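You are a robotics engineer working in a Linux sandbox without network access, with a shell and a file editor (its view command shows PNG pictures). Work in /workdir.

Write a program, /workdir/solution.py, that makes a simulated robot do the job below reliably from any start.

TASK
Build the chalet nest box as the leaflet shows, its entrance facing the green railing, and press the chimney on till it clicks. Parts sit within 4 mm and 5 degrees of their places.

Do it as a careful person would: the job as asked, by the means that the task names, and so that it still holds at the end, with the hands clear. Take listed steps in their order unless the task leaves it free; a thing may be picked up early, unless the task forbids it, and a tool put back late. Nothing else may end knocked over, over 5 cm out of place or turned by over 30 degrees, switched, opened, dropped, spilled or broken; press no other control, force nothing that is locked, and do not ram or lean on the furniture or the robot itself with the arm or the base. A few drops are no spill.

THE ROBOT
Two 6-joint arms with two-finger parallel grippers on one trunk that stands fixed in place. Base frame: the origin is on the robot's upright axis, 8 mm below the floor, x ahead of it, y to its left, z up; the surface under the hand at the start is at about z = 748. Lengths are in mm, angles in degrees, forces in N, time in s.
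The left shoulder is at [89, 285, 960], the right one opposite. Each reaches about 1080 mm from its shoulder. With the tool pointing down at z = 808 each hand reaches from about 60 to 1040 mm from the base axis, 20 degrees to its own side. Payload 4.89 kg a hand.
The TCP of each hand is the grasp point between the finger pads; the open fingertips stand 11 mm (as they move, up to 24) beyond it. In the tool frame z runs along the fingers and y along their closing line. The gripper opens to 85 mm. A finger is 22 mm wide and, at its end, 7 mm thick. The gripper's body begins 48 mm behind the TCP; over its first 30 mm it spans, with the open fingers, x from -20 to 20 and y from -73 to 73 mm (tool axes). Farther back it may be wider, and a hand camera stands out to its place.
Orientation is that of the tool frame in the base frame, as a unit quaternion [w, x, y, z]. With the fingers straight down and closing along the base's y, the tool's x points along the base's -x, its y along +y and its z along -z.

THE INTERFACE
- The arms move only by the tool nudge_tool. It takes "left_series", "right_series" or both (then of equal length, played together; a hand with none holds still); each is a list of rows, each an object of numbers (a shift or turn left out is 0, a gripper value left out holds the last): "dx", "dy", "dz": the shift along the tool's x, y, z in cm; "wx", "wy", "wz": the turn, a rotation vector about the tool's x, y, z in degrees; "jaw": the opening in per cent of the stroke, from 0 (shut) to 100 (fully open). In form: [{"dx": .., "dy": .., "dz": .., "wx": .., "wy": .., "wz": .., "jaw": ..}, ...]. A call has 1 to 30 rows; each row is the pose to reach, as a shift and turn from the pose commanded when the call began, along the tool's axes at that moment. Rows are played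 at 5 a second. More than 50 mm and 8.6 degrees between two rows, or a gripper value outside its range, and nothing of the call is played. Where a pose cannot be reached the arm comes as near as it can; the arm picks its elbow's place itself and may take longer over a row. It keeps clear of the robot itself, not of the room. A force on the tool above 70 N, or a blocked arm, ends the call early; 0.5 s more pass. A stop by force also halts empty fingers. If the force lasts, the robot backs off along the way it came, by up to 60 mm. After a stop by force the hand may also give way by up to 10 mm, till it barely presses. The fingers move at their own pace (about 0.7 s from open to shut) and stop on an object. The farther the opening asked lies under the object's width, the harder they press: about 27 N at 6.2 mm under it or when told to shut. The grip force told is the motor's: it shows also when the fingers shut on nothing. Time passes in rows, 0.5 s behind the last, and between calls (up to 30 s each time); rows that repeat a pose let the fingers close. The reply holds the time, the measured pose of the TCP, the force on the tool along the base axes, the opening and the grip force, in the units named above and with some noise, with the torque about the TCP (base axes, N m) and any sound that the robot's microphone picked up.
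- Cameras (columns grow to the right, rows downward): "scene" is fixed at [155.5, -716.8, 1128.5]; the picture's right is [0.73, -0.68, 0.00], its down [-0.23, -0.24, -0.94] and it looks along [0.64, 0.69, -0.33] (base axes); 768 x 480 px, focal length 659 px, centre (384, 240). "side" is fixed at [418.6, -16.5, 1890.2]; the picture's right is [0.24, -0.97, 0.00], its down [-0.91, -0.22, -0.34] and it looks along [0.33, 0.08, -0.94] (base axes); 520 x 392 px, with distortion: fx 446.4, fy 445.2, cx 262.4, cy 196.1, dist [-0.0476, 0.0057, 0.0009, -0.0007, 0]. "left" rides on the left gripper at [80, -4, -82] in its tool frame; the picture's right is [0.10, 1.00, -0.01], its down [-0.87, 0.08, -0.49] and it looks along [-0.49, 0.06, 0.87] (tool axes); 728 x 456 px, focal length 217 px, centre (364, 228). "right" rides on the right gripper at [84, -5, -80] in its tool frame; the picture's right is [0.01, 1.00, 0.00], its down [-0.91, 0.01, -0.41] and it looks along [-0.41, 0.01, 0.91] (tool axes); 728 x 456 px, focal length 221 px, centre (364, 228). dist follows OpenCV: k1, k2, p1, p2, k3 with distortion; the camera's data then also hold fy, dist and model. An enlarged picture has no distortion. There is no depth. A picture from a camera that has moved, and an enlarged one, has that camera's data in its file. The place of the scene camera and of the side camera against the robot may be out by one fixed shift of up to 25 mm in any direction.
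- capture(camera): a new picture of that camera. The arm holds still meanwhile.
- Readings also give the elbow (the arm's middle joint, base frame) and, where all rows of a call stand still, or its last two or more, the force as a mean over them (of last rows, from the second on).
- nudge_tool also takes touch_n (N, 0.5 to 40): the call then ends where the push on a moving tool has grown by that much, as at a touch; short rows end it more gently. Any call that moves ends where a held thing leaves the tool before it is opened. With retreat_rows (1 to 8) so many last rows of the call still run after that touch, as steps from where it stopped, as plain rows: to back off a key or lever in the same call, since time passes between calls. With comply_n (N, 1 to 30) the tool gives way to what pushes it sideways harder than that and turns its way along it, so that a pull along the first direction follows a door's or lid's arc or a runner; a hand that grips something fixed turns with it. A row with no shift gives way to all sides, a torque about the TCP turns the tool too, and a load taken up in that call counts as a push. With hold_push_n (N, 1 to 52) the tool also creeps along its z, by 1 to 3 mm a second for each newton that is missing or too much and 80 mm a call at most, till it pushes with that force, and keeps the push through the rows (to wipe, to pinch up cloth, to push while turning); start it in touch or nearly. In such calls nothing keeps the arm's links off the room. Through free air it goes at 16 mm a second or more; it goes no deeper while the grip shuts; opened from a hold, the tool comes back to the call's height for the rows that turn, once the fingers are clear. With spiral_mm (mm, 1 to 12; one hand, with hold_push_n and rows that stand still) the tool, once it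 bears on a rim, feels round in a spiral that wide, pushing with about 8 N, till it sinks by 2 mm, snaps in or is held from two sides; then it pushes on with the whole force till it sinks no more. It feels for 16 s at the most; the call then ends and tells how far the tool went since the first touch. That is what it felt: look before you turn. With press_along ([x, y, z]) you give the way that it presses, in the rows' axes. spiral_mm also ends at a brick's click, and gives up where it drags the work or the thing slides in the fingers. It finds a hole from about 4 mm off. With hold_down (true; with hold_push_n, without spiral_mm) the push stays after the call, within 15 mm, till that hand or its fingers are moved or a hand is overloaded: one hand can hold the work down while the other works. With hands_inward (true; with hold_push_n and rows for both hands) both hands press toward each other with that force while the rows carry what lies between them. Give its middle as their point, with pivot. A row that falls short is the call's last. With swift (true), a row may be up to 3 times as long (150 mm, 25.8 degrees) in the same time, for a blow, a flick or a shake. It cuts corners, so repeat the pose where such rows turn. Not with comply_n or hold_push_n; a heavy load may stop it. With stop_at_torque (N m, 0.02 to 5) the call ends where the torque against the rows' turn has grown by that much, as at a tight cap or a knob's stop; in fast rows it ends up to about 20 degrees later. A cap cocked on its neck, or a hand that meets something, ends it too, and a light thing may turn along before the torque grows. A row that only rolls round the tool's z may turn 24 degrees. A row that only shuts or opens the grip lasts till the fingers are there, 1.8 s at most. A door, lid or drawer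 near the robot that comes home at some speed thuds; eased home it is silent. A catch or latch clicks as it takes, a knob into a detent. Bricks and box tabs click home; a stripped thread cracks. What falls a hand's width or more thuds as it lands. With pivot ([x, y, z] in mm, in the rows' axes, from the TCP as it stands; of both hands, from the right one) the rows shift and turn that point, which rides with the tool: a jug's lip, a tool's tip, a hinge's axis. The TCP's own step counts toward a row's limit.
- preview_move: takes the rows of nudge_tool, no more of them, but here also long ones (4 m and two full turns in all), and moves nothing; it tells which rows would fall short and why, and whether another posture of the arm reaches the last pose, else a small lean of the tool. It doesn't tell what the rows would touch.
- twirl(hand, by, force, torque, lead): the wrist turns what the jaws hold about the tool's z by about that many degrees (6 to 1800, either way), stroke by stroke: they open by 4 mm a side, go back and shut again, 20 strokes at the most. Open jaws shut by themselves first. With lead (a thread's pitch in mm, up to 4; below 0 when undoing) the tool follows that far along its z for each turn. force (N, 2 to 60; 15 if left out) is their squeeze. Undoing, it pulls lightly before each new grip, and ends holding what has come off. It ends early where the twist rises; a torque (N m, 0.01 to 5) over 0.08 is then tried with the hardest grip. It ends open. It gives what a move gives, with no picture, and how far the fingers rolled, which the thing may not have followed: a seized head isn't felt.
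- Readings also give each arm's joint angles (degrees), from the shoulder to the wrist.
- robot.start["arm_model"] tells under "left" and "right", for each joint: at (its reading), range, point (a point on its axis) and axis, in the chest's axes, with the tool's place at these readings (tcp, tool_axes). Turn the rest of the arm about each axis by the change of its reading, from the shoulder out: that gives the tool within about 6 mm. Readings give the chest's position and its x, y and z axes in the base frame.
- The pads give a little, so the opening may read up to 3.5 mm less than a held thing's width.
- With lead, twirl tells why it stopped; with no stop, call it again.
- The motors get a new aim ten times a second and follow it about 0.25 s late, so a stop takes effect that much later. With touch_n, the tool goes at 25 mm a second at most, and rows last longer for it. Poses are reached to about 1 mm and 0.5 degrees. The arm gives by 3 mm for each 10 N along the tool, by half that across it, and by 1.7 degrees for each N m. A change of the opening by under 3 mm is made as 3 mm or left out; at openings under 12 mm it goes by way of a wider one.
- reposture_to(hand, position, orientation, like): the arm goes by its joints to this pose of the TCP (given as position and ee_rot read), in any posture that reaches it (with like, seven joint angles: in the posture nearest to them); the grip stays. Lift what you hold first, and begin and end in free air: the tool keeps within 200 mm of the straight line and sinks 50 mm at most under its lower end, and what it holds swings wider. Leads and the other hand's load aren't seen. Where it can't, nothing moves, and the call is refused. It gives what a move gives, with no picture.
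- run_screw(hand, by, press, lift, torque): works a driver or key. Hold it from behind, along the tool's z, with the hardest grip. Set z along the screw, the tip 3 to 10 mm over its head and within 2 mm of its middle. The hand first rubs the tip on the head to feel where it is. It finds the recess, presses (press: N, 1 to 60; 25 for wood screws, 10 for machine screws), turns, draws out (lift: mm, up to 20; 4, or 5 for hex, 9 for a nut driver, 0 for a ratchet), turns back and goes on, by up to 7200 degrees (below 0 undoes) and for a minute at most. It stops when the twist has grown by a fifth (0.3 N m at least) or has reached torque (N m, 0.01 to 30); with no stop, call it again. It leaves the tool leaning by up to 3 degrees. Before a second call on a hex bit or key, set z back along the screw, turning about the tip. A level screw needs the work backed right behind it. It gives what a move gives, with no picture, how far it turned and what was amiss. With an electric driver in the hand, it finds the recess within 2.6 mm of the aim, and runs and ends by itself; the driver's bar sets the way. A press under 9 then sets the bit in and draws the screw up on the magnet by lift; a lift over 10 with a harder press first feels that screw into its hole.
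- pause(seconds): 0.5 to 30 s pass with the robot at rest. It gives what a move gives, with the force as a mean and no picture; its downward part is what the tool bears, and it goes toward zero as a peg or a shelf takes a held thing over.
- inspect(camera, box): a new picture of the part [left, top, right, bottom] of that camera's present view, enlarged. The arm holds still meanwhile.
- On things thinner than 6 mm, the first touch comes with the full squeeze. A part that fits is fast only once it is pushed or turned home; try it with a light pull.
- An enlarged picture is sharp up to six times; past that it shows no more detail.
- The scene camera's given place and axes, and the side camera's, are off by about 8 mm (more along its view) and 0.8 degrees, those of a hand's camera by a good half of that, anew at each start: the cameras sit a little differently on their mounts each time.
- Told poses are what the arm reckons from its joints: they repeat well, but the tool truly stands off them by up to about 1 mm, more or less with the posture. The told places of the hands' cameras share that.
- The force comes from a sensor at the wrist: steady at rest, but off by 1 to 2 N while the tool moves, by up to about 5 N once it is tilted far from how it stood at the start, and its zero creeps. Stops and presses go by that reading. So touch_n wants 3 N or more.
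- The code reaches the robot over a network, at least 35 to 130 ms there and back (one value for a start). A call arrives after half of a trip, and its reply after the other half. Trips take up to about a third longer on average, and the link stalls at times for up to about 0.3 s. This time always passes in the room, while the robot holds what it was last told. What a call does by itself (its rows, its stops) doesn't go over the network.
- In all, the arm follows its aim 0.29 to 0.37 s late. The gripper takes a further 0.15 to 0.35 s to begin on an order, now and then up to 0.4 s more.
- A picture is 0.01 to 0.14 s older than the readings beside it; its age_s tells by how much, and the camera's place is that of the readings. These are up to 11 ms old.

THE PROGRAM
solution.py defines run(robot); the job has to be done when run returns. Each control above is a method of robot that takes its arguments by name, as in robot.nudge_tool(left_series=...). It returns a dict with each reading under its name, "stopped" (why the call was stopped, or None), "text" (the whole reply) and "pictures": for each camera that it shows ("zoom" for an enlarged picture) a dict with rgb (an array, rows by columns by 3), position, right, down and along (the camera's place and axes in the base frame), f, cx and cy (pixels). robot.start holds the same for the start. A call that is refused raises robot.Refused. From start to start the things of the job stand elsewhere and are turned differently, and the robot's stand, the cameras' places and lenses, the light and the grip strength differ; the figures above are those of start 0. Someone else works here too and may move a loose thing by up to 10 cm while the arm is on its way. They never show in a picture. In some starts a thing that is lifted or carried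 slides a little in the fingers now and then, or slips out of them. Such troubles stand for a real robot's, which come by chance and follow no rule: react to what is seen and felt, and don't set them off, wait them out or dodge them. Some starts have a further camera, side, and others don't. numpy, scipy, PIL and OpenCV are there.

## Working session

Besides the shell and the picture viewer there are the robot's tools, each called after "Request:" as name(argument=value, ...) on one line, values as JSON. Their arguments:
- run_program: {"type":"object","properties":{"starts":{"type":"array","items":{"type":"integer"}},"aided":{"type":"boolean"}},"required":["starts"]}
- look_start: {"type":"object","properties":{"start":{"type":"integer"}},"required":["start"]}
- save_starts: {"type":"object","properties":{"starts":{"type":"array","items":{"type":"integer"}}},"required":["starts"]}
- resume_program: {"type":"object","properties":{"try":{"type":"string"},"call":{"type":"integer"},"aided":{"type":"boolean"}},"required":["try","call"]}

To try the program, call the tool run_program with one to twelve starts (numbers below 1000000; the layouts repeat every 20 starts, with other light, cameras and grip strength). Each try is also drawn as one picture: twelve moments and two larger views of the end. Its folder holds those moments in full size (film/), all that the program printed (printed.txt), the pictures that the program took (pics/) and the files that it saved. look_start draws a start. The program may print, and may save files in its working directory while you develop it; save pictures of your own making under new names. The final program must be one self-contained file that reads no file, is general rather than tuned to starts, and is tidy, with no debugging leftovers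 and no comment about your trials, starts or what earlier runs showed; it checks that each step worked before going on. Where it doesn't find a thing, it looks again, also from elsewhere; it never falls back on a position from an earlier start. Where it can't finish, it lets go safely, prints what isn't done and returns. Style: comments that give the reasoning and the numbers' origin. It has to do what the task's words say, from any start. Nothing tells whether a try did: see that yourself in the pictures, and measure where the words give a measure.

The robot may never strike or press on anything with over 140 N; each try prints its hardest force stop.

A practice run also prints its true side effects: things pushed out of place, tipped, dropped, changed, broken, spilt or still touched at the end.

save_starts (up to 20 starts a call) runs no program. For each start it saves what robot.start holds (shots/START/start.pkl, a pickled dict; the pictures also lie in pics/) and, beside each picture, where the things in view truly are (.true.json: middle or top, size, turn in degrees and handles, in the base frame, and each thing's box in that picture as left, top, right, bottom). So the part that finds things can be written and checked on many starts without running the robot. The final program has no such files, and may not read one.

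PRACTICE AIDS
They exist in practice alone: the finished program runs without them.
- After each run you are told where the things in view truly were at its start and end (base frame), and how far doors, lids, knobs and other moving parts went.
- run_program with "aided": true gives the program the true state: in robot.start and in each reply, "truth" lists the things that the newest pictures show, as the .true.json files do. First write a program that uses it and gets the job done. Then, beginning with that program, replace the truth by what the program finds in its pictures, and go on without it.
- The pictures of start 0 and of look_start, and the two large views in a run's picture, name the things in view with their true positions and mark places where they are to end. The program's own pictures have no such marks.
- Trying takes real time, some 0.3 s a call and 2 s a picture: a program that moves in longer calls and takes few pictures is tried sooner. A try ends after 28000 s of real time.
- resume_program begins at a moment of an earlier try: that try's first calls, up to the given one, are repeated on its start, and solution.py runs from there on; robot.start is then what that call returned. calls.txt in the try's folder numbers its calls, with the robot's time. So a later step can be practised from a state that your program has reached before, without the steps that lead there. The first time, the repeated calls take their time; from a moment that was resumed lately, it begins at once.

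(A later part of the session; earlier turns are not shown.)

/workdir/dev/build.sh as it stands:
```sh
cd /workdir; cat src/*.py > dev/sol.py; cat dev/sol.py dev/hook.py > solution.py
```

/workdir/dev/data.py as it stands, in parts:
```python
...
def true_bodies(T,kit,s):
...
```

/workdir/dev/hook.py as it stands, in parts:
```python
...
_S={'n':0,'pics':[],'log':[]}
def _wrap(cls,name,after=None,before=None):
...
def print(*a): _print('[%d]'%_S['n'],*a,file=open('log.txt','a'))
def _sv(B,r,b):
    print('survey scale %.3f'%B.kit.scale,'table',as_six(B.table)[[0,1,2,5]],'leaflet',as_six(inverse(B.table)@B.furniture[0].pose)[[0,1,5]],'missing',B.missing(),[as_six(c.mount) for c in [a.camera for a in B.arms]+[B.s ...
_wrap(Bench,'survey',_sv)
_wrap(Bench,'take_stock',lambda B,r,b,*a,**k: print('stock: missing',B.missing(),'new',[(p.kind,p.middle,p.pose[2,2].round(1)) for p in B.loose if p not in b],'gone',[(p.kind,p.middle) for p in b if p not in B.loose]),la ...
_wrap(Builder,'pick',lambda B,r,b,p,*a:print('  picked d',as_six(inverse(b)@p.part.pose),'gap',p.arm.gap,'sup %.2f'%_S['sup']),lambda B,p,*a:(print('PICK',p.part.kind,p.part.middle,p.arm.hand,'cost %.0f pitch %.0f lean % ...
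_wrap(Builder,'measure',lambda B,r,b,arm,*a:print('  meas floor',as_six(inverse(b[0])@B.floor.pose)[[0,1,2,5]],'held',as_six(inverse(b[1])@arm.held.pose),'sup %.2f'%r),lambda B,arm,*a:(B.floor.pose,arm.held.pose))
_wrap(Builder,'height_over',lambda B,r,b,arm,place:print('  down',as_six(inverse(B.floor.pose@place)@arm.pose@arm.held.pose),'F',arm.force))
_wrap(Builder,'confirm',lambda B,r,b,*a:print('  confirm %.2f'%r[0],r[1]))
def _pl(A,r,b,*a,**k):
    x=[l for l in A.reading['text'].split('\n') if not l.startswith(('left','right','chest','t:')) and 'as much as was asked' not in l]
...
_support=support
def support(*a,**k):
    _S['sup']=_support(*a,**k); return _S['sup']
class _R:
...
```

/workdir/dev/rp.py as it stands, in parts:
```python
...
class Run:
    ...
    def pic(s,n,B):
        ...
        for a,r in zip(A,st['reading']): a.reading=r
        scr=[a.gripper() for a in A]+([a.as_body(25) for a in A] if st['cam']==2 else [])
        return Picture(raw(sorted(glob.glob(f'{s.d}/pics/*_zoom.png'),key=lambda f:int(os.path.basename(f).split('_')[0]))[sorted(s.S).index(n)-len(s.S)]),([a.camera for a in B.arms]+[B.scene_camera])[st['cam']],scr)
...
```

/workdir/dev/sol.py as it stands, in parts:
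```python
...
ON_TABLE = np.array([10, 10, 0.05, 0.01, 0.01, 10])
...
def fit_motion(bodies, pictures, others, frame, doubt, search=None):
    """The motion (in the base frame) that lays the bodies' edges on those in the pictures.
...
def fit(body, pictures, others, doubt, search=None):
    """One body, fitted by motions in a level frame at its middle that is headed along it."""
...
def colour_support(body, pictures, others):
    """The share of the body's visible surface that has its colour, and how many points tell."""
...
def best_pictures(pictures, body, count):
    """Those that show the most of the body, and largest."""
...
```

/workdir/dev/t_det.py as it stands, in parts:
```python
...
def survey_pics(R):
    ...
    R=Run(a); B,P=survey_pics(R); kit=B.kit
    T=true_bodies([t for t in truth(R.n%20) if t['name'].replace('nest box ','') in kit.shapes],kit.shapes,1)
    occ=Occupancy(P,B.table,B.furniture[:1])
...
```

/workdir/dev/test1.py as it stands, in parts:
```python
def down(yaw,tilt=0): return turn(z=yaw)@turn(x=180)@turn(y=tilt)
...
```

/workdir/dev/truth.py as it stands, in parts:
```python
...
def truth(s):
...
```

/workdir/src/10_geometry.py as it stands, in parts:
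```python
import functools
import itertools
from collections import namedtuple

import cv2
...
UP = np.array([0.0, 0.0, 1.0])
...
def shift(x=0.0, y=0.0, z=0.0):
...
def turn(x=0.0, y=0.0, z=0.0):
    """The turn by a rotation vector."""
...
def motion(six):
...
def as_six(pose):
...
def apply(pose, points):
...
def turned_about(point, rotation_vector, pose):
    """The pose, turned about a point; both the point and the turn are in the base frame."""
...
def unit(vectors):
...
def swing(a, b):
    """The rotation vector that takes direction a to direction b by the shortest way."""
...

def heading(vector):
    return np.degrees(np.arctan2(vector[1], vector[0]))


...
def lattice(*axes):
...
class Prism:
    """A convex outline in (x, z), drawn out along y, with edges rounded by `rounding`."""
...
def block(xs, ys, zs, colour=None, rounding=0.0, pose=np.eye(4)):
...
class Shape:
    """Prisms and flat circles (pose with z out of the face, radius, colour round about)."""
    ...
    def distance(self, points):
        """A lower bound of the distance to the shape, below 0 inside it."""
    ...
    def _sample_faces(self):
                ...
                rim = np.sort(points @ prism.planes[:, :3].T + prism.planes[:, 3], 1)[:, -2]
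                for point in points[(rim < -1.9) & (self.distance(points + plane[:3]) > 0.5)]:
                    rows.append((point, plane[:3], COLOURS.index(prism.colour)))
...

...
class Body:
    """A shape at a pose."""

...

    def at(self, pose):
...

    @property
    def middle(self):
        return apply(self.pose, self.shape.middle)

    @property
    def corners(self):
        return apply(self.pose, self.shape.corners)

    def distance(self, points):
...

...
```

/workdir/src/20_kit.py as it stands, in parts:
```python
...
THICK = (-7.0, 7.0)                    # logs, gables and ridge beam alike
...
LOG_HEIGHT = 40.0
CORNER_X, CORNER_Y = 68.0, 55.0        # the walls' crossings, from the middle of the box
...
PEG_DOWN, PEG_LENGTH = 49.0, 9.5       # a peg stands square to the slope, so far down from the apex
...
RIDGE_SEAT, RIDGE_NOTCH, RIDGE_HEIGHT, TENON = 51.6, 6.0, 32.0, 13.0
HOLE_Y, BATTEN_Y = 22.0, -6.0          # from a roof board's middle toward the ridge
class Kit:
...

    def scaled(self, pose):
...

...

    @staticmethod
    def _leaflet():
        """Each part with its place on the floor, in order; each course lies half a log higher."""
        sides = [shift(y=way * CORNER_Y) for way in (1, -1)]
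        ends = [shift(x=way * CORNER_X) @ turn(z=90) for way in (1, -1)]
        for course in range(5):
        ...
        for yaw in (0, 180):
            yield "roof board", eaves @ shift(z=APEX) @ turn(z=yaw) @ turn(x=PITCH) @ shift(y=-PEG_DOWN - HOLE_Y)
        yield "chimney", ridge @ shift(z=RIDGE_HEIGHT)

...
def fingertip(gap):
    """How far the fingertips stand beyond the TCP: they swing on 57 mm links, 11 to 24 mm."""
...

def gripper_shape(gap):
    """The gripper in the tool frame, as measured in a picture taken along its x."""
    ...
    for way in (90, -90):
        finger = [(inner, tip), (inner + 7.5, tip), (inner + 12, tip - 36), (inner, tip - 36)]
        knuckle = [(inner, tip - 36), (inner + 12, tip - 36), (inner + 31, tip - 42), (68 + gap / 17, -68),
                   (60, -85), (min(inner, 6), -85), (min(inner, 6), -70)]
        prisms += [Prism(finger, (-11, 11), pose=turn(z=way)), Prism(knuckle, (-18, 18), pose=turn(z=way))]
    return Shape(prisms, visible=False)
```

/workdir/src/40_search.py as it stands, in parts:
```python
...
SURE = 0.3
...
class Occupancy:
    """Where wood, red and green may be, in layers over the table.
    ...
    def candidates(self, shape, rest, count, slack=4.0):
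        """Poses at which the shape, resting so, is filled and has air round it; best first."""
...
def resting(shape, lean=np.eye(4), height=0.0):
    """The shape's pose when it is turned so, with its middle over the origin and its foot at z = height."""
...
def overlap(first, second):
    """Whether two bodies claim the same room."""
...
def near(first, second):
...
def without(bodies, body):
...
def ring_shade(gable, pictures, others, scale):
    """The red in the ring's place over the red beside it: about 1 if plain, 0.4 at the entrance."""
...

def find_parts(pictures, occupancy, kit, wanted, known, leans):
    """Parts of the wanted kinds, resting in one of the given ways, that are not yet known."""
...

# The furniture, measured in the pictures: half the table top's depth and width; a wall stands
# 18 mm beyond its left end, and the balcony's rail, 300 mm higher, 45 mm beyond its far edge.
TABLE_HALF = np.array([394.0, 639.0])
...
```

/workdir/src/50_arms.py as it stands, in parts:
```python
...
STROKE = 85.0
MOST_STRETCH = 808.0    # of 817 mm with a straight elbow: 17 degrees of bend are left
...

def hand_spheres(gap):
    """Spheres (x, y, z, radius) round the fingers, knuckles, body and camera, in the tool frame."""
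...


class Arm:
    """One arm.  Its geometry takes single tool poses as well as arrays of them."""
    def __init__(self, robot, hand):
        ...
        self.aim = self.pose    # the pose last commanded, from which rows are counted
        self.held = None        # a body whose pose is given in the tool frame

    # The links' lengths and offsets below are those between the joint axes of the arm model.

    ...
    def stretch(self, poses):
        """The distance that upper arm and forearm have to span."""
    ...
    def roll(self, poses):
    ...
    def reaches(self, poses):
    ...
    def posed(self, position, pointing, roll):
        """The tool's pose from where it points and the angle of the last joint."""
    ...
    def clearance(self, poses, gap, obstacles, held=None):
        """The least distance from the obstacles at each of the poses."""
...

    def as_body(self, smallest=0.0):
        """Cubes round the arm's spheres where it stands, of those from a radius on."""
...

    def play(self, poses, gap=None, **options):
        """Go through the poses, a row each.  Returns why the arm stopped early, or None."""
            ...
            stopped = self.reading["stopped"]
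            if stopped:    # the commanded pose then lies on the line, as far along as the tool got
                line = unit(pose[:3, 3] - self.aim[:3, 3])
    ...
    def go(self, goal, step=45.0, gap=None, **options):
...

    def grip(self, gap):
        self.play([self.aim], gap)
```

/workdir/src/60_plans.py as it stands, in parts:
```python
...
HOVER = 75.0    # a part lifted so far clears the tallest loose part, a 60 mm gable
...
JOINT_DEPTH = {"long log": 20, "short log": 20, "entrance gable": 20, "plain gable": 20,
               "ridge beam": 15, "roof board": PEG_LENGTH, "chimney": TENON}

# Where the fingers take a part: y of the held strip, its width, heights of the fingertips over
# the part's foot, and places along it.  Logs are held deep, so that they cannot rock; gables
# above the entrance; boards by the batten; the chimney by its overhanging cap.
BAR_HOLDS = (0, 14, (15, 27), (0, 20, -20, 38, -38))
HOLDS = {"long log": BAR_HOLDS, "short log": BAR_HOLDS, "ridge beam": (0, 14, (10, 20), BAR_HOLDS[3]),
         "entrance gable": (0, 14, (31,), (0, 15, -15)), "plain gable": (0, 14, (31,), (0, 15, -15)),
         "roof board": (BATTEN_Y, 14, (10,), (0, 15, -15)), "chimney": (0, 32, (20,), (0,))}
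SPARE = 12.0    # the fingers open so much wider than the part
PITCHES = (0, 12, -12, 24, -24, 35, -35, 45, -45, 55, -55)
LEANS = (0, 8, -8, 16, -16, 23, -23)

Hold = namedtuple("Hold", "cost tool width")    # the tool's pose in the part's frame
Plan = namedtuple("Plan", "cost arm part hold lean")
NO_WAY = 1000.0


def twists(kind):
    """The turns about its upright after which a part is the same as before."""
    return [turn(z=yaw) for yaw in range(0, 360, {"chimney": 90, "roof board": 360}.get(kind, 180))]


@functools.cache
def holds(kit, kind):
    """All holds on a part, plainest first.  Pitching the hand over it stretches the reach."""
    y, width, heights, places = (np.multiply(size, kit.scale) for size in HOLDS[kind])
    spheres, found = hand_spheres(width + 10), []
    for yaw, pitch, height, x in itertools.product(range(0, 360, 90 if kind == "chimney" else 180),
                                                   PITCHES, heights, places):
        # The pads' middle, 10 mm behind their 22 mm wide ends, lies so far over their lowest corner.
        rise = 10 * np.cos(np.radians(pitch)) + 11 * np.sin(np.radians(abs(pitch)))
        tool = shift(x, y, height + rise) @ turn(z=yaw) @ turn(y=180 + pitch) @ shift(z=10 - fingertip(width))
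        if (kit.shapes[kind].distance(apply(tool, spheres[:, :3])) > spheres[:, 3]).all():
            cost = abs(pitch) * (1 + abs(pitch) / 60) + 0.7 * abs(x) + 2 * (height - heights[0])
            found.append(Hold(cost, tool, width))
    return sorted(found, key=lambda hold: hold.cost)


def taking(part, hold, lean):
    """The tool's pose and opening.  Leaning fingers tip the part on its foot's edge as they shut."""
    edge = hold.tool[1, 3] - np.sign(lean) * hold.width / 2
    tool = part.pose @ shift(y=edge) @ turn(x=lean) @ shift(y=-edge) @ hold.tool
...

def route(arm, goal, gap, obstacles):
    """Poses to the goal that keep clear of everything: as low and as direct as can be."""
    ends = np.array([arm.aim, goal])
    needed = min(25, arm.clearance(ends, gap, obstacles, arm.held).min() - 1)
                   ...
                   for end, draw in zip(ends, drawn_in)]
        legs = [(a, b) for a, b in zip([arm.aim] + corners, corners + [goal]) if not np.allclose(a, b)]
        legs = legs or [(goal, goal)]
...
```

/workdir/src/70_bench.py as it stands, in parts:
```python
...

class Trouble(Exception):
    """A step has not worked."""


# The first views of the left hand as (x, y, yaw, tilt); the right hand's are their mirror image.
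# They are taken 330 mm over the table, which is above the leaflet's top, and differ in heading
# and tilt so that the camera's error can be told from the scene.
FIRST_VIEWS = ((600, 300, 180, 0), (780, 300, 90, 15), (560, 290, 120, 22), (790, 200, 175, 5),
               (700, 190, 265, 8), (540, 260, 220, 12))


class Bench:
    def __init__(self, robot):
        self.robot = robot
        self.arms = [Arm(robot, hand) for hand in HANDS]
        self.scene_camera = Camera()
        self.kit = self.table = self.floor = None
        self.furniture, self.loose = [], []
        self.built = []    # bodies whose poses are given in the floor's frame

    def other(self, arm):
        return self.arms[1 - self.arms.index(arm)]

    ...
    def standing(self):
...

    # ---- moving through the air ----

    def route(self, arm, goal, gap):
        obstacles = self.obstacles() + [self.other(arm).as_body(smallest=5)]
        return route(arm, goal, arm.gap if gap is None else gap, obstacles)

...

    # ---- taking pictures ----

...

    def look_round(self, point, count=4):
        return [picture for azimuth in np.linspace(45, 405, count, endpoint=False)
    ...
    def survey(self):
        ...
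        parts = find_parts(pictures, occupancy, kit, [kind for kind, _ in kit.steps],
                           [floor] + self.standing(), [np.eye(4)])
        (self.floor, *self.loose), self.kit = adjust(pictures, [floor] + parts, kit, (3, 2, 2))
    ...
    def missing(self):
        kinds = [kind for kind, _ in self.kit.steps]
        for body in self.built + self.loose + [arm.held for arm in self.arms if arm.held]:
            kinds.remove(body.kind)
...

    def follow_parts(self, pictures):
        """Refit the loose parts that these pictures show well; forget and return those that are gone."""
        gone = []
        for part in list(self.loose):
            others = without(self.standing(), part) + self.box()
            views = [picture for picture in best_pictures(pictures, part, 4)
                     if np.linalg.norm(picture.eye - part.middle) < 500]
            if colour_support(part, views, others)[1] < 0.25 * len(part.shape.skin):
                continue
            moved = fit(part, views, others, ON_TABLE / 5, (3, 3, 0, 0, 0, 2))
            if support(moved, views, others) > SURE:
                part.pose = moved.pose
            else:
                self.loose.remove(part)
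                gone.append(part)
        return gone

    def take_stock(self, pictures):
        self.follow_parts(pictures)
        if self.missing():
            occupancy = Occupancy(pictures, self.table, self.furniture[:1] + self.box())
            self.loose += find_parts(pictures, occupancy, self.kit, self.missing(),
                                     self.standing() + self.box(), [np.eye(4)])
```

View /workdir/v/a.jpg

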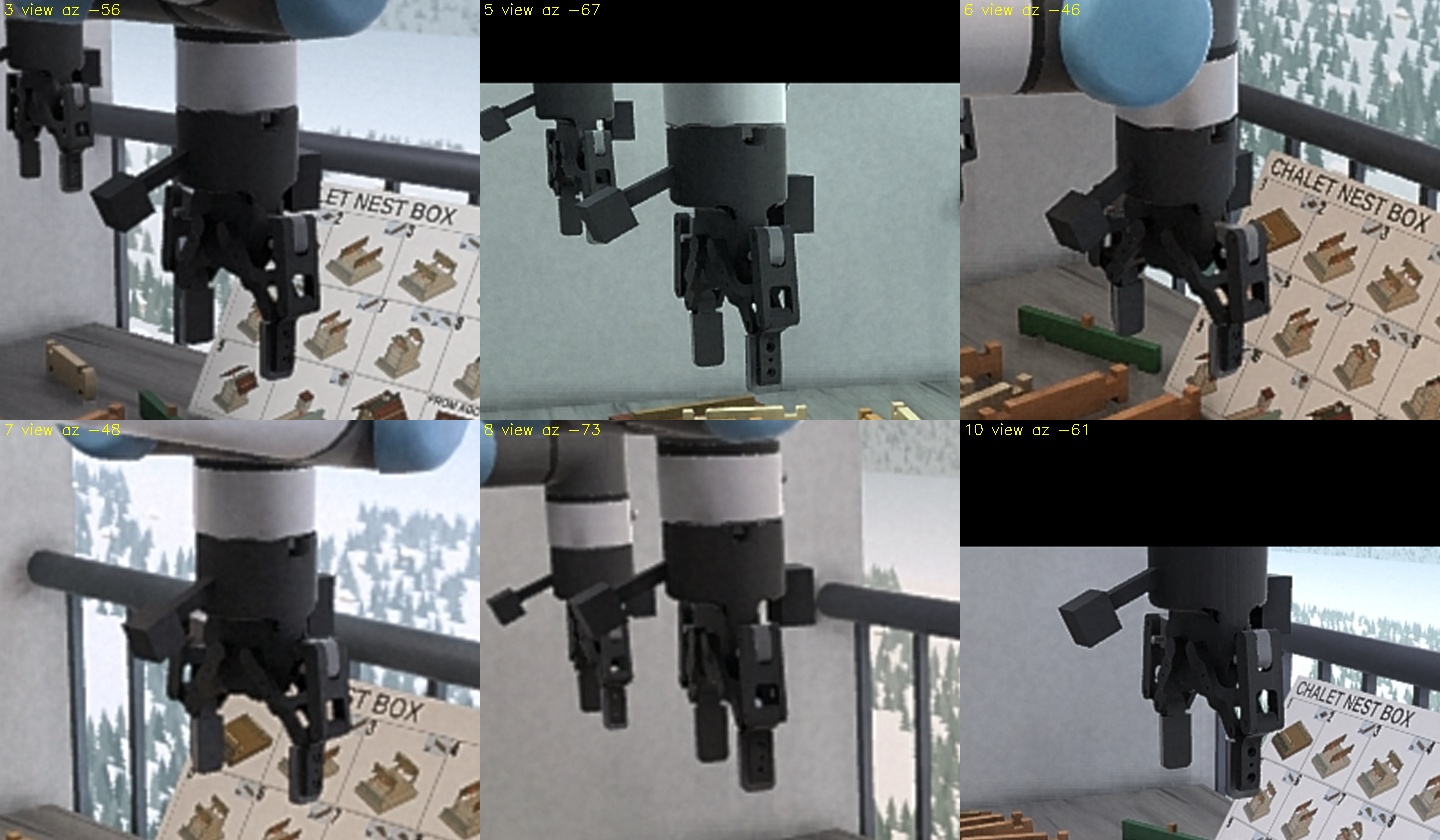

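```bash
cd /workdir && cat > dev/ed.py <<'E'
def sub(f,*pairs):
    f='/workdir/src/'+f; s=open(f).read()
    for a,b in zip(pairs[::2],pairs[1::2]):
        if isinstance(a,tuple):
            i=s.index(a[0]); j=len(s) if a[1] is None else s.index(a[1],i); s=s[:i]+b+s[j:]
        else:
            assert s.count(a)==1,(s.count(a),a); s=s.replace(a,b)
    open(f,'w').write(s)
E
python - <<'E'
import sys; sys.path.insert(0,'dev')
from ed import sub
sub('10_geometry.py','(rim < -1.9)','(rim < -1.6)',
'''def heading(vector):''','''def tilt(pose):
    """By how much the pose's z leans from the upright."""
    return np.degrees(np.arccos(np.clip(pose[2, 2], -1, 1)))


def heading(vector):''')
sub('20_kit.py',('        finger = [(inner, tip)','        prisms += [Prism(finger'),
'''        finger = [(inner, tip), (inner + 7, tip), (inner + 13.5, tip - 8), (inner + 13.5, tip - 36), (inner, tip - 36)]
        knuckle = [(inner, tip - 36), (inner + 13.5, tip - 36), (inner + 31, tip - 42), (68 + gap / 17, -68),
                   (60, -85), (min(inner, 6), -85), (min(inner, 6), -70)]
''','shift(y=-PEG_DOWN - HOLE_Y)','shift(y=-PEG_DOWN - HOLE_Y)')
sub('50_arms.py',('def hand_spheres','class Arm:'),'''class Trouble(Exception):
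    """A step has not worked.  `spot` is where things may no longer be as they were."""

    def __init__(self, message, spot=None):
        super().__init__(message)
        self.spot = spot


def hand_spheres(gap):
    """Spheres (x, y, z, radius) round the fingers, knuckles, body and camera, in the tool frame."""
    inner, tip = gap / 2, fingertip(gap)
    # Small ones mark a finger's corners: it is 7 mm thick at the tip, 13.5 mm from 7 mm behind it.
    half = [(x, inner + out - 1, tip - back - 1, 1.2) for x in (-10, -3.5, 3.5, 10)
            for out, back in ((2, 0), (7, 0), (13, 7), (13.5, 20), (13.5, 33))]
    half += [(0, inner + 7, tip - 15, 6.5), (0, inner + 16, tip - 52, 18),
             (0, inner / 2 + 44, tip / 2 - 62, 13), (0, 55, -70, 19), (0, 20, -68, 19)]
    middle = [(0, 0, -120, 42), (0, 0, -160, 42), (0, 0, -200, 45), (-45, 0, -103, 25),
              (55, -4, -105, 15), (92, -4, -95, 28)]
    return np.vstack([half, np.array(half) * [1, -1, 1, 1], middle])


''',
'''        self.held = None        # a body whose pose is given in the tool frame
''','''        self.held = None        # a body whose pose is given in the tool frame
        self.clicks = 0
''',
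('    def as_body','    def gripper'),'''    def as_body(self, pose=None, smallest=5.0, grown=0.0):
        """Cubes round the arm's spheres, of those from a radius on."""
        pose = self.pose if pose is None else pose
        centres, radii = self.spheres(pose[None], self.gap)
        cubes = [block(*np.c_[centre - radius - grown, centre + radius + grown])
                 for centre, radius in zip(apply(inverse(pose), centres[0]), radii) if radius >= smallest]
        return Body("arm", Shape(cubes, visible=False), pose)

    def load(self):
        """The held part, in the base frame."""
        return self.held.at(self.pose @ self.held.pose)

''',
'''    def play(self''','''    @property
    def moment(self):
        """About the TCP, in N mm."""
        return 1000 * np.array(self.reading[self.hand + "_moment"])

    def play(self''',
'''            if stopped:    # the commanded pose''','''            self.clicks += len(re.findall(r"heard.*(snap|click)", self.reading["text"]))
            if self.held and ("left the tool" in (stopped or "") or self.gap < 5):
                part, self.held, self.aim = self.load(), None, self.pose
                raise Trouble(f"the {part.kind} slipped out of the fingers", part.middle)
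            if stopped:    # the commanded pose''',
('    def grip(self',None),'''    def move(self, goal, step=45.0):
        """Go where nothing should be in the way."""
        if self.go(goal, step):
            raise Trouble(self.reading["stopped"], self.pose[:3, 3])

    def grip(self, gap):
        self.play([self.aim], gap)


''')
sub('10_geometry.py','import itertools\n','import itertools\nimport re\n')
sub('60_plans.py',('# Where the fingers take a part','def route'),'''# Where the fingers take a part: y of the held strip, its width, heights of the fingertips over
# the part's foot, and places along it.  Logs are held deep, so that they cannot rock; gables
# above the entrance; boards by the batten; the chimney by its overhanging cap.
ALONG = (0, 20, -20, 36, -36)
LOG_HOLDS = [(0, 14, (15, 27), ALONG)]
GABLE_HOLDS = [(0, 14, (31,), (0, 15, -15)), (0, 14, (14,), (46, -46))]
HOLDS = {"long log": LOG_HOLDS, "short log": LOG_HOLDS, "entrance gable": GABLE_HOLDS, "plain gable": GABLE_HOLDS,
         "ridge beam": [(0, 14, (10, 20), ALONG)], "roof board": [(BATTEN_Y, 14, (10,), (0, 15, -15))],
         "chimney": [(0, 32, (20,), (0,))]}
# A part that has fallen flat is taken by its foot and top: their distance, and places along it.
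FLAT_HOLDS = {"long log": (LOG_HEIGHT, (36, -36)), "short log": (LOG_HEIGHT, (33, -33)),
              "entrance gable": (59.5, (0,)), "plain gable": (59.5, (0,)), "ridge beam": (RIDGE_HEIGHT, (36, -36))}
SPARE, LEAST_SPARE = 12.0, 6.0    # the fingers open so much wider than the part
PITCHES = (0, 12, -12, 24, -24, 35, -35, 45, -45, 55, -55)
LEANS = (0, 8, -8, 16, -16, 23, -23)

Hold = namedtuple("Hold", "cost tool width")    # the tool's pose in the part's frame
Plan = namedtuple("Plan", "cost arm part hold lean gap")
NO_WAY = 1000.0


def twists(kind):
    """The turns about its upright after which a part is the same as before."""
    return [turn(z=yaw) for yaw in range(0, 360, {"chimney": 90, "roof board": 360}.get(kind, 180))]


def holds_on(kit, kind, strip, width, heights, places):
    """Holds on a strip (a frame with y across it).  Pitching the hand over it stretches the reach."""
    width, heights, places = (np.multiply(size, kit.scale) for size in (width, heights, places))
    spheres = hand_spheres(width + 10)
    for yaw, pitch, height, x in itertools.product(range(0, 360, 90 if kind == "chimney" else 180),
                                                   PITCHES, heights, places):
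        # The pads' middle, 10 mm behind their 22 mm wide ends, lies so far over their lowest corner.
        rise = 10 * np.cos(np.radians(pitch)) + 11 * np.sin(np.radians(abs(pitch)))
        tool = (kit.scaled(strip) @ shift(x, 0, height + rise) @ turn(z=yaw) @ turn(y=180 + pitch)
                @ shift(z=10 - fingertip(width)))
        if (kit.shapes[kind].distance(apply(tool, spheres[:, :3])) > spheres[:, 3]).all():
            yield Hold(abs(pitch) * (1 + abs(pitch) / 60) + 0.7 * abs(x) + 2 * (height - heights[0]), tool, width)


@functools.cache
def holds(kit, kind, flat=False):
    """All holds on a part that stands, or that lies flat; the plainest come first."""
    if flat:
        width, places = FLAT_HOLDS[kind]
        strips = [(shift(0, y, width / 2) @ turn(x=90 * np.sign(y)), width, (3.5,), places) for y in THICK]
    else:
        strips = [(shift(y=y), *rest) for y, *rest in HOLDS[kind]]
    return sorted((hold for strip in strips for hold in holds_on(kit, kind, *strip)), key=lambda hold: hold.cost)


def taking(part, hold, lean):
    """The tool's pose, and the way back from there, which is as upright as the held faces allow.

    Leaning fingers tip the part on its foot's edge as they shut.
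    """
    edge = hold.tool[1, 3] - np.sign(lean) * hold.width / 2
    across = (part.pose @ hold.tool)[:3, 1]
    tool = part.pose @ shift(y=edge) @ turn(x=lean) @ shift(y=-edge) @ hold.tool
    return tool, unit(UP - across[2] * across)


def access_cost(arm, tool, way, gap, obstacles, held=None):
    """What speaks against coming to this pose in a straight line from tool + way.

    The weights make a millimetre of missing room as bad as 4 degrees of pitch, and keep the
    arm off the ends of its reach and roll, and on its own side, where there is a choice.
    """
    poses = np.array([shift(*way * share) @ tool for share in (0, 0.15, 0.35, 0.65, 1)])
    if not arm.reaches(poses).all():
        return np.inf
    room = arm.clearance(poses, gap, obstacles, held).min()
    if room < 1.2:
        return np.inf
    return (0.6 * max(arm.stretch(poses).max() - 775, 0) + 4 * max(7 - room, 0) + 20 * max(2.5 - room, 0)
            + 0.6 * max(np.abs(arm.roll(poses)).max() - 130, 0) + 0.02 * abs(arm.roll(tool))
            + 0.03 * abs(tool[1, 3] - arm.base[1]))


def placing_cost(arm, kind, goal, hold, obstacles):
    """What speaks against setting a part so held at the goal, and the goal's easiest twist."""
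    way = goal[:3, 2] * (JOINT_DEPTH[kind] + ABOVE)
    return min(((access_cost(arm, goal @ twist @ hold.tool, way, hold.width + SPARE, obstacles), twist)
                for twist in twists(kind)), key=lambda option: option[0])


def plan_transfer(arms, kit, part, goal, obstacles):
    """The easiest way to take the part up and, if a goal is given, to set it there in that hold."""
    best = Plan(NO_WAY, None, part, None, 0, 0)
    choice = holds(kit, part.kind)
    if goal is None and part.kind in FLAT_HOLDS and tilt(part.pose) > 40:
        choice = holds(kit, part.kind, flat=True)
    leans = LEANS if part.kind in FLAT_HOLDS and tilt(part.pose) < 40 else (0,)
    for hold, arm in itertools.product(choice, arms):
        if hold.cost >= best.cost:
            break
        if tilt(part.pose @ hold.tool) < 115 or arm.stretch(part.pose @ hold.tool) > MOST_STRETCH + 110:
            continue    # no lean makes up for that
        placing = 0 if goal is None else placing_cost(arm, part.kind, goal, hold, obstacles)[0]
        for lean, spare in itertools.product(leans, (SPARE, LEAST_SPARE)):
            cost = hold.cost + placing + 4 * abs(lean) + 2.5 * (SPARE - spare)
            if cost < best.cost:
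                # Coming straight down, leaning fingers need 1.3 mm more for each degree.
                (tool, way), gap = taking(part, hold, lean), hold.width + spare + 1.3 * abs(lean)
                cost += access_cost(arm, tool, HOVER * way, gap, obstacles)
                if cost < best.cost:
                    best = Plan(cost, arm, part, hold, lean, gap)
    return best


def plan_handover(giver, taker, kit, spot, obstacles):
    """A pose for the giver and a hold for the taker, both hands leaning 45 degrees toward the part."""
    part = giver.held
    in_part = giver.as_body(smallest=0, grown=4).at(inverse(part.pose))
    spheres = hand_spheres(2 * THICK[1] + 2 * SPARE)
    free = [hold for hold in holds(kit, part.kind)
            if (in_part.distance(apply(hold.tool, spheres[:, :3])) > spheres[:, 3] + 3).all()][:6]
    facing = np.sign(inverse(part.pose)[1, 2])    # 1 where the giver's fingers point along the part's y
    options = []
    for yaw in range(-60, 61, 20):
        pose = (shift(*spot) @ turn(z=yaw + 90 + 90 * facing * giver.side) @ turn(x=-45 * facing)
                @ shift(*-part.shape.middle))
        tool = pose @ inverse(part.pose)
        cost = access_cost(giver, tool, 0 * UP, giver.gap, obstacles, part) + 0.2 * abs(yaw)
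        around = obstacles + [giver.as_body(tool)]
        options += [(cost + hold.cost + access_cost(taker, pose @ hold.tool, HOVER * pose[:3, 2],
                                                    hold.width + 2 * SPARE, around), tool, hold) for hold in free]
    return min(options, key=lambda option: option[0], default=(np.inf, None, None))


class Mouths:
    """Where the two ends of a joint may truly lie, and so where to aim next.

    The pictures tell the joint's place to about 0.7 mm; the parts under its two ends each have
    0.8 mm of play besides.  An end that is aimed within 0.9 mm goes in; rounded edges lead
    some in from twice as far.
    """

    def __init__(self, half_span):
        dice = np.random.default_rng(0)
        self.half_span = half_span
        self.guesses = 0.7 * dice.standard_t(4, (3000, 1, 2)) + dice.uniform(-0.8, 0.8, (3000, 2, 2)) * (half_span > 0)
        self.belief = np.ones(len(self.guesses))

    def _misses(self, x, y, yaw):
        sway = np.radians(yaw) * self.half_span
        return np.abs(self.guesses - [[x, y - sway], [x, y + sway]]).max(2)

    def next_aim(self, tried, caught):
        """(x, y, yaw) to try, after those ends caught with the part standing as `tried`."""
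        misses = self._misses(*tried)
        self.belief *= np.where(np.where(caught, misses > 0.9, misses < 1.8), 1, 0.1).prod(1)
        steps = np.arange(-4, 4.1, 0.4)
        return max(lattice(steps, steps, (0, -0.4, 0.4) if self.half_span else (0,)),
                   key=lambda aim: (self._misses(*aim) < 0.9).all(1) @ self.belief)


''')
sub('60_plans.py','''"chimney": TENON}
''','''"chimney": TENON}
JOINT_SPAN = {"long log": CORNER_X, "short log": CORNER_Y, "entrance gable": CORNER_Y, "plain gable": CORNER_Y,
              "ridge beam": CORNER_X, "roof board": CORNER_X, "chimney": 0}
''')
sub('40_search.py',('def find_parts','# The furniture'),'''def likeliest(kit, body, pictures, others):
    """The body or, if that fits better, a part of like shape at its place; with its support."""
    rivals = [body]
    if body.kind.endswith(("log", "gable")):
        rivals += [fit(kit.body(kind, body.pose), pictures, others, ON_TABLE, (18, 3, 0, 0, 0, 2))
                   for kind in ("long log", "short log", "plain gable") if kit.shapes[kind] is not body.shape]
    return max(((support(one, pictures, others), one) for one in rivals), key=lambda option: option[0])


def find_parts(pictures, occupancy, kit, wanted, known, leans):
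    """Parts of the wanted kinds, resting in one of the given ways, that are not yet known."""
    trials = []
    for kind in sorted({kind.replace("entrance", "plain") for kind in wanted}):
        shape = kit.shapes[kind]
        for lean in leans(kind):
            for pose in occupancy.candidates(shape, resting(shape, lean), 25):
                views = best_pictures(pictures, kit.body(kind, pose), 4)
                for yaw in (0, 180) if kind == "roof board" else (0,):
                    body = kit.body(kind, turned_about(apply(pose, shape.middle), yaw * UP, pose))
                    for slack in (10, 4):
                        body = fit(body, views, known, ON_TABLE, (slack, slack, 0, 0, 0, 45 * slack / shape.radius))
                    trials.append((support(body, views, known), body, views))
    # The best are taken first.  What they hide no longer counts against the others.
    found, wanted = [], list(wanted)
    while trials:
        trials.sort(key=lambda trial: trial[0])
        score, body, views = trials.pop()
        if score < SURE:
            break
        body = likeliest(kit, body, views, known + found)[1]
        if "gable" in body.kind:
            shade = ring_shade(body, best_pictures(pictures, body, 10), known + found, kit.scale)
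            if shade is None:
                continue
            body.kind = "entrance gable" if shade < 0.8 else "plain gable"
        if body.kind in wanted and not any(overlap(body, other) for other in known + found):
            wanted.remove(body.kind)
            found.append(body)
            trials = [(support(one, views, known + found) if near(one, body) else score, one, views)
                      for score, one, views in trials if not overlap(one, body)]
    return found


def upright(kind):
    return [np.eye(4)]


def fallen(kind):
    """The ways in which a part can lie on its side."""
    return [] if kind == "roof board" else [turn(x=90)]


''')
sub('70_bench.py',('class Trouble','# The first views'),'',
('    def route(self','    # ---- taking pictures'),'''    def fly(self, arm, goal, gap=None):
        """Take the hand to the goal, if need be by way of its parking spot.  Whether there is a way."""
        obstacles = self.obstacles() + [self.other(arm).as_body()] + self.loads(self.other(arm))
        opening, spot = arm.gap if gap is None else max(gap, arm.gap), self.parking_spots(arm)[0]
        for stops in ([goal], [spot, goal]):
            legs = [route(arm, a, b, opening, obstacles) for a, b in zip([arm.aim] + stops, stops)]
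            if all(leg is not None for leg in legs):
                if arm.play(np.vstack(legs), gap):
                    raise Trouble(arm.reading["stopped"], arm.pose[:3, 3])
                return True
        return False

    def travel(self, arm, goal, gap=None):
        self.park(self.other(arm), [goal])
        if not self.fly(arm, goal, gap):
            raise Trouble(f"the {arm.hand} hand finds no free way")

    def parking_spots(self, arm):
        """High and to its own side, above the scene camera's view; then farther and farther back."""
        return [arm.posed([x, self.table[1, 3] * share + y * arm.side, self.table[2, 3] + z], -UP, 0)
                for x, y, z, share in ((550, 380, 420, 1), (420, 450, 480, 0.5), (290, 480, 520, 0))]

    def park(self, arm, goals=()):
        """Take the hand out of the way of the other one, which is bound for those goals."""
        busy = self.other(arm)
        keep_off = self.furniture + [busy.as_body(shift(z=rise) @ pose, 10) for pose in [busy.aim, *goals]
                                     for rise in (0, 80)]
        spots = np.array(self.parking_spots(arm))
        for spot in spots[np.argsort(-np.minimum(arm.clearance(spots, STROKE, keep_off, arm.held), 35), kind="stable")]:
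            if np.linalg.norm(arm.aim[:3, 3] - spot[:3, 3]) < 20 or self.fly(arm, spot):
                return

''',
'''    # ---- moving through the air ----''','''    @staticmethod
    def loads(*arms):
        return [arm.load() for arm in arms if arm.held]

    # ---- moving through the air ----''',
('        obstacles = self.obstacles()\n        for draw_in','    def look_round'),'''        arm = min(self.arms, key=lambda one: abs(one.base[1] - point[1]))
        for draw_in, rise in itertools.product(range(0, 320, 45), (0, 80)):
            eye = point + distance * (turn(z=azimuth) @ turn(y=slant))[:3, 2] + rise * UP
            eye[:2] += draw_in * unit(arm.base + [300, 0, 0] - eye)[:2]
            # Past the fingers, the camera's view centres 12 degrees off the tool's axis.
            poses = np.array([shift(*eye) @ turn(*swing(-UP, point - eye)) @ turn(z=yaw) @ turn(y=192)
                              @ shift(-82, 4, 81) for yaw in range(0, 360, 30)])
            poses = poses[arm.reaches(poses) & (arm.clearance(poses, STROKE, self.obstacles(), arm.held) > 30)]
            if len(poses):
                pose = poses[np.abs(arm.roll(poses)).argmin()]
                self.park(self.other(arm), [pose])
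                if self.fly(arm, pose, None if arm.held else STROKE):
                    picture = self.look(arm)
                    picture.screens += self.loads(arm)
                    return [picture]
        return []

''',
'[floor] + self.standing(), [np.eye(4)])','[floor] + self.standing(), upright)',
'''self.built + self.loose + [arm.held for arm in self.arms if arm.held]''','self.built + self.loose + self.loads(*self.arms)',
('    def follow_parts',None),'''    def follow_parts(self, pictures):
        """Refit the loose parts that these pictures show well; forget and return those that are gone."""
        gone = []
        for part in list(self.loose):
            others = without(self.standing(), part) + self.box()
            views = [picture for picture in best_pictures(pictures, part, 4)
                     if np.linalg.norm(picture.eye - part.middle) < 500]
            if colour_support(part, views, others)[1] < 0.25 * len(part.shape.skin):
                continue
            moved = fit(part, views, others, ON_TABLE / 5, (3, 3, 0, 0, 0, 2))
            if support(moved, views, others) > SURE:
                part.pose = moved.pose
            else:
                self.loose.remove(part)
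                gone.append(part)
        return gone

    def follow_box(self, pictures, others, search=(3, 3, 0, 0, 0, 0)):
        """Refit the box, which slides at a push of 5 N.  Whether it is still about where it was."""
        moved = fit_motion(self.box(), pictures, others, self.floor.pose, [2, 2, 0.3, 0.01, 0.01, 1], search)
        box = [body.at(moved @ body.pose) for body in self.box()]
        found = np.mean([support(body, pictures, others + without(box, body)) for body in box[:1] + box[-4:]]) > SURE
        if found:
            self.floor.pose = box[0].pose
        return found

    def take_stock(self, pictures):
        """Bring what is known up to date with these pictures."""
        occupancy = Occupancy(pictures, self.table, self.furniture[:1])
        views, before = best_pictures(pictures, self.floor, 4), self.floor.pose
        if not self.follow_box(views, self.standing()):
            for self.floor.pose in occupancy.candidates(self.floor.shape, shift(x=-15), 3, slack=12) + [before]:
                if self.follow_box(views, self.standing(), (16, 16, 0, 0, 0, 6)):
                    break
        self.follow_parts(pictures)
        if self.missing():
            occupancy = Occupancy(pictures, self.table, self.furniture[:1] + self.box())
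            self.loose += find_parts(pictures, occupancy, self.kit, self.missing(), self.standing() + self.box(),
                                     lambda kind: upright(kind) + fallen(kind))


''')
sub('60_plans.py','def route(arm, goal, gap','def route(arm, start, goal, gap','np.array([arm.aim, goal])','np.array([start, goal])','zip([arm.aim] + corners','zip([start] + corners')
E
cat > src/80_job.py <<'E'
# ======================================================================================
# Building
# ======================================================================================

TOUCH = 4.0    # N: just over the 2 N by which the force of a moving tool may be off


class Builder(Bench):
    def steps_left(self):
        return [(kind, place) for kind, place in self.kit.steps
                if not any(body.pose is place for body in self.built)]

    # ---- taking a part ----

    def plan(self, part, goal=None):
        return plan_transfer(self.arms, self.kit, part, goal, without(self.obstacles(), part))

    def later_cost(self, part, place):
        """How hard the part will be to bring to that place, once the box has grown up to it."""
        before = itertools.takewhile(lambda step: step[1] is not place, self.kit.steps)
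        box = [self.floor] + [self.kit.body(kind, self.floor.pose @ pose) for kind, pose in before]
        return plan_transfer(self.arms, self.kit, part, self.floor.pose @ place, self.furniture + box).cost

    def choose(self, kind):
        """What to take up for the next place, such that the like parts left over suit the later places."""
        if kind in self.missing():
            self.take_stock(self.look_over_table((-400, -130, 130, 420)))
        parts = [part for part in self.loose if part.kind == kind]
        if not parts:
            raise Trouble(f"no {kind} is to be seen")
        place, *later = [place for one, place in self.steps_left() if one == kind]
        plans = [self.plan(part, self.floor.pose @ place) for part in parts]
        costs = [[2 * plan.cost for plan in plans]]    # what is hard now may be easy once its neighbours are gone
        costs += [[self.later_cost(part, one) for part in parts] for one in later[:len(parts) - 1]]
        plan = plans[linear_sum_assignment(costs)[1][0]]
        # Failing a single hold, the part is stood somewhere better first; failing that, its neighbour.
        outline = apply(plan.part.pose, plan.part.shape.edge)
        for part in sorted(self.loose, key=lambda one: one.distance(outline).min())[:3]:
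            plan = plan if plan.arm else self.plan(part)
        if plan.arm is None:
            raise Trouble(f"no hand can get at the {kind}")
        return plan

    def sight(self, arm, part, doubt):
        """Refit the part in a picture from close by.  Whether it is still there."""
        pictures, others = [self.look(arm)], without(self.standing(), part) + self.box()
        seen = fit(part, pictures, others, doubt, (3, 3, 0, 0, 0, 0))
        score, best = likeliest(self.kit, seen, pictures, others)
        if score > SURE and best is seen:
            part.pose = seen.pose
        return part.pose is seen.pose

    def shut_on(self, arm, part, tool, hold):
        """Shut the fingers, which stand at about that pose.  Whether they have the part."""
        arm.grip(0)
        if abs(arm.gap - hold.width) < 4:
            # The pads square the part; what the arm missed its aim by remains in the other directions.
            miss = as_six(inverse(arm.pose) @ tool) * [1, 0, 1, 0, 1, 0]
            arm.held = part.at(motion(miss) @ inverse(hold.tool))
        return arm.held is not None

    def pick(self, plan):
        """Take the part up.  It may be moved while the hand is on its way, so look twice on the way down."""
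        arm, part = plan.arm, plan.part
        tool, way = taking(part, plan.hold, plan.lean)
        self.travel(arm, shift(*HOVER * way) @ tool, plan.gap)
        there = self.sight(arm, part, [1.5, 1.5, 0.3, 0.01, 0.01, 0.7])
        if there:
            tool, way = taking(part, plan.hold, plan.lean)
            arm.move(shift(*38 * way) @ tool)
            there = (self.sight(arm, part.at(part.pose), ON_TABLE / 10)
                     and not arm.go(tool, step=5, touch_n=TOUCH + 1) and self.shut_on(arm, part, tool, plan.hold))
        self.loose.remove(part)
        if not there:
            arm.grip(plan.gap)
        arm.move(shift(*HOVER * way) @ tool, step=25)
        if not there:
            raise Trouble(f"the {part.kind} was not to be had where it had been", part.middle)

    def let_go(self, arm, way):
        part, arm.held = arm.load(), None
        arm.grip(min(arm.gap + SPARE, STROKE))
        arm.move(shift(*way) @ arm.aim, step=15)
        return part

    def hand_over(self, giver):
        """Pass a part that is held by its edges to the other hand, which takes it by its faces."""
        taker = self.other(giver)
        spot = [480, 0, self.table[2, 3] + 340]    # between the shoulders, above the finished box
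        cost, pose, hold = plan_handover(giver, taker, self.kit, spot, self.obstacles())
        if cost > NO_WAY:
            raise Trouble(f"the hands cannot pass the {giver.held.kind}")
        self.travel(giver, pose)
        part = giver.load()
        if not self.fly(taker, part.pose @ shift(z=HOVER) @ hold.tool, hold.width + 2 * SPARE):
            raise Trouble(f"the {taker.hand} hand finds no way to the other one")
        pictures = [self.look(arm) for arm in self.arms]
        part.pose = fit_motion([part], pictures, [], giver.pose @ shift(z=12), [5, 1, 5, 1, 4, 1],
                               (8, 0, 5, 0, 6, 0)) @ part.pose
        tool = part.pose @ hold.tool
        if taker.go(tool, step=5, touch_n=2 * TOUCH) or not self.shut_on(taker, part, tool, hold):
            taker.grip(hold.width + 2 * SPARE)
            taker.move(part.pose @ shift(z=HOVER) @ hold.tool)
            raise Trouble(f"the {taker.hand} hand missed the {part.kind}")
        self.let_go(giver, -HOVER * giver.aim[:3, 2])
        return taker

    def set_aside(self, arm):
        """Stand the held part on a free spot, as near as can be to where both hands reach well."""
        part, obstacles = arm.held, self.obstacles()
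        spots = apply(self.table, lattice(range(-330, 151, 40), range(-520, 521, 40), [0]))
        for spot, yaw in itertools.product(sorted(spots, key=lambda one: np.linalg.norm(one[:2] - [520, 0])),
                                           range(0, 360, 30)):
            there = part.at(shift(*spot) @ turn(z=yaw))
            outline, tool = apply(there.pose, part.shape.edge), there.pose @ inverse(part.pose)
            # It keeps a finger's room from the other parts, and a hand's from the box.
            if ((np.abs(apply(inverse(self.table), outline)[:, :2]) < TABLE_HALF - 25).all()
                    and self.floor.distance(outline).min() > 60
                    and all(body.distance(outline).min() > 28 for body in self.standing())
                    and access_cost(arm, tool, HOVER * UP, arm.gap + SPARE, obstacles) < 40):
                self.travel(arm, shift(z=HOVER) @ tool)
                self.measure(arm, 10)
                arm.go(shift(z=-6) @ there.pose @ inverse(arm.held.pose), step=5, touch_n=2 * TOUCH)
                self.let_go(arm, HOVER * UP)
                self.loose.append(there)
                return
        raise Trouble(f"there is no free spot for the {part.kind}")

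    # ---- setting it in ----

    def side_view(self, point, others):
        """The scene camera's picture of the box and a point, laid true on the box."""
        side = self.watch((point + self.floor.middle) / 2, max(210, np.linalg.norm(point - self.floor.middle) / 2 + 130))
        self.anchor(side, self.box(), others, [3, 3, 6, 0.2, 0.2, 0.2], (3, 3, 0, 0, 0, 0))
        return side

    def measure(self, arm, slid):
        """Find the box, and the part in the fingers, in the same pictures: camera errors cancel."""
        part, close = arm.load(), self.look(arm)
        others = self.standing() + [Body(part.kind, part.shape, part.pose, margin=2)]
        if np.linalg.norm((part.middle - self.floor.middle)[:2]) < 130 and not self.follow_box([close], others):
            raise Trouble("the box is not where it was", self.floor.middle)
        side = self.side_view(part.middle, others)
        # Between the pads a part can only slide in their plane and turn about the closing line.
        others = self.standing() + self.box()
        part.pose = fit_motion([part], [close, side], others, arm.pose @ shift(z=12), [5, 0.5, 5, 0.03, 4, 0.03],
                               (slid, 0, slid, 0, slid, 0)) @ part.pose
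        # The side view has told its height and pitch.  Its place over the joint shows best from above.
        moved = fit_motion([part], [close], others, part.pose, [3, 0.5, 1.5, 0.01, 0.01, 0.01], (3, 0, 0, 0, 0, 0))
        part.pose = part.pose @ shift(*(inverse(part.pose) @ moved @ part.pose)[:2, 3])
        seen = support(part, [close, side], others) > SURE
        if seen:
            arm.held.pose = inverse(arm.pose) @ part.pose
        return seen

    def over(self, arm, place, height):
        """The tool's pose that holds the part so high over its place."""
        return self.floor.pose @ place @ shift(z=height) @ inverse(arm.held.pose)

    def offset(self, arm, place):
        return as_six(inverse(self.floor.pose @ place) @ arm.load().pose)

    def lower(self, arm, place, span):
        """Lower the part until it bears, and tell which of its two ends do."""
        force, moment = arm.force, arm.moment
        axes = (self.floor.pose @ place)[:3, :3]
        for _ in range(6):
            arm.go(self.over(arm, place, -3), step=3, touch_n=TOUCH)
            # The arm gives 3 mm for 10 N, and 10 N take a part over the rounded lip of a notch.
            arm.play([self.over(arm, place, self.offset(arm, place)[2] - 3.5)] * 3)
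            push = (arm.force - force) @ axes[:, 2]
            if push > TOUCH or self.offset(arm, place)[2] < -2:
                break
        hand = inverse(arm.held.pose)[0, 3]
        bearing = hand - (arm.moment - moment) @ axes[:, 1] / max(push, TOUCH)
        return np.array([bearing < (hand + span) / 2, bearing > (hand - span) / 2]) | (span == 0)

    def seat(self, arm, place):
        """Lower the held part into its joint; where it lands on the rim, lift it and aim anew.

        Sliding it about on the rim would only drag the light parts under it along.
        """
        kind = arm.held.kind
        depth, span = JOINT_DEPTH[kind] * self.kit.scale, JOINT_SPAN[kind] * self.kit.scale
        self.travel(arm, self.over(arm, place, depth + ABOVE))
        self.park(self.other(arm))
        if not (self.measure(arm, 10) or self.measure(arm, 25)):
            return False
        mouths, aim = Mouths(span), np.zeros(3)
        for _ in range(10):
            aside = place @ shift(*aim[:2]) @ turn(z=aim[2])
            arm.move(self.over(arm, aside, depth + 6), step=10)
            self.measure(arm, 4)
            arm.move(self.over(arm, aside, depth + 2.5), step=10)
            caught = self.lower(arm, aside, span)
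            # The shallowest rim is 6 mm high.  The chimney may stop at its catch, half way down.
            if self.offset(arm, place)[2] < (7 if kind == "chimney" else 2.2 if caught.all() else 1):
                arm.move(self.over(arm, aside, self.offset(arm, place)[2]))
                return True
            aim = mouths.next_aim(self.offset(arm, place)[[0, 1, 5]], caught)
            arm.move(self.over(arm, aside, depth + 6), step=10)
        return False

    def confirm(self, arm, kind, place):
        """Count the part as built if it sits at its place, now that the fingers are off it."""
        part, others = self.kit.body(kind, self.floor.pose @ place), self.standing() + self.box()
        close = self.look(arm)
        self.follow_box([close], self.standing() + [part])
        part, others = self.kit.body(kind, self.floor.pose @ place), self.standing() + self.box()
        pictures = [close, self.side_view(part.middle, self.standing() + [part])]
        seen = fit(part, pictures, others, [3, 3, 3, 2, 3, 2], (2, 2, 7, 0, 6, 0))
        if support(seen, pictures, others) < SURE:
            raise Trouble(f"the {kind} is not to be seen at its place", part.middle)
        off = as_six(inverse(part.pose) @ seen.pose)
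        if kind != "chimney" and (np.linalg.norm(off[:3]) > 3 or np.linalg.norm(off[3:]) > 2.3):
            self.loose.append(seen)
            raise Trouble(f"the {kind} does not sit right")
        self.built.append(self.kit.body(kind, place))

    def press_chimney(self, clicks):
        """Press on the cap with shut fingers, harder each time, until the catch has clicked."""
        top = apply(self.box()[-1].pose, self.built[-1].shape.high * UP)
        options = []
        for arm, pitch in itertools.product(self.arms, (0, 10, 20, 30)):
            # The lowest corner of the 22 mm wide fingertips comes down on the middle of the cap.
            tool = (shift(*top) @ turn(z=heading(top - arm.base)) @ turn(y=180 - pitch)
                    @ shift(-11 * np.sign(pitch), 0, -fingertip(0)))
            options.append((pitch + access_cost(arm, shift(z=8) @ tool, 30 * UP, 0, self.obstacles()), arm, tool))
        _, arm, tool = min(options, key=lambda option: option[0])
        self.travel(arm, shift(z=30) @ tool)
        arm.grip(0)
        arm.go(shift(z=-3) @ tool, step=3, touch_n=TOUCH)
        for force in (20, 35, 52, 52):    # push fits take 5 to 45 N
            arm.play([arm.aim] * 15, hold_push_n=force, press_along=(-tool[2, :3]).tolist())
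            arm.aim = arm.pose
            if self.clicks() > clicks:
                break
        arm.move(shift(z=50) @ tool, step=10)
        return self.clicks() > clicks

    def clicks(self):
        return sum(arm.clicks for arm in self.arms)

    # ---- the job ----

    def advance(self, kind, place):
        """Do what brings the next part nearer to its place."""
        if not self.loads(*self.arms):
            self.pick(self.choose(kind))
        arm = next(arm for arm in self.arms if arm.held)
        if abs(arm.held.pose[1, 1]) < 0.5:    # the fingers are not on its faces
            arm = self.hand_over(arm)
        if arm.held.kind == kind:
            hold = Hold(0, inverse(arm.held.pose), arm.gap - 2)
            cost, twist = placing_cost(arm, kind, self.floor.pose @ place, hold, self.obstacles())
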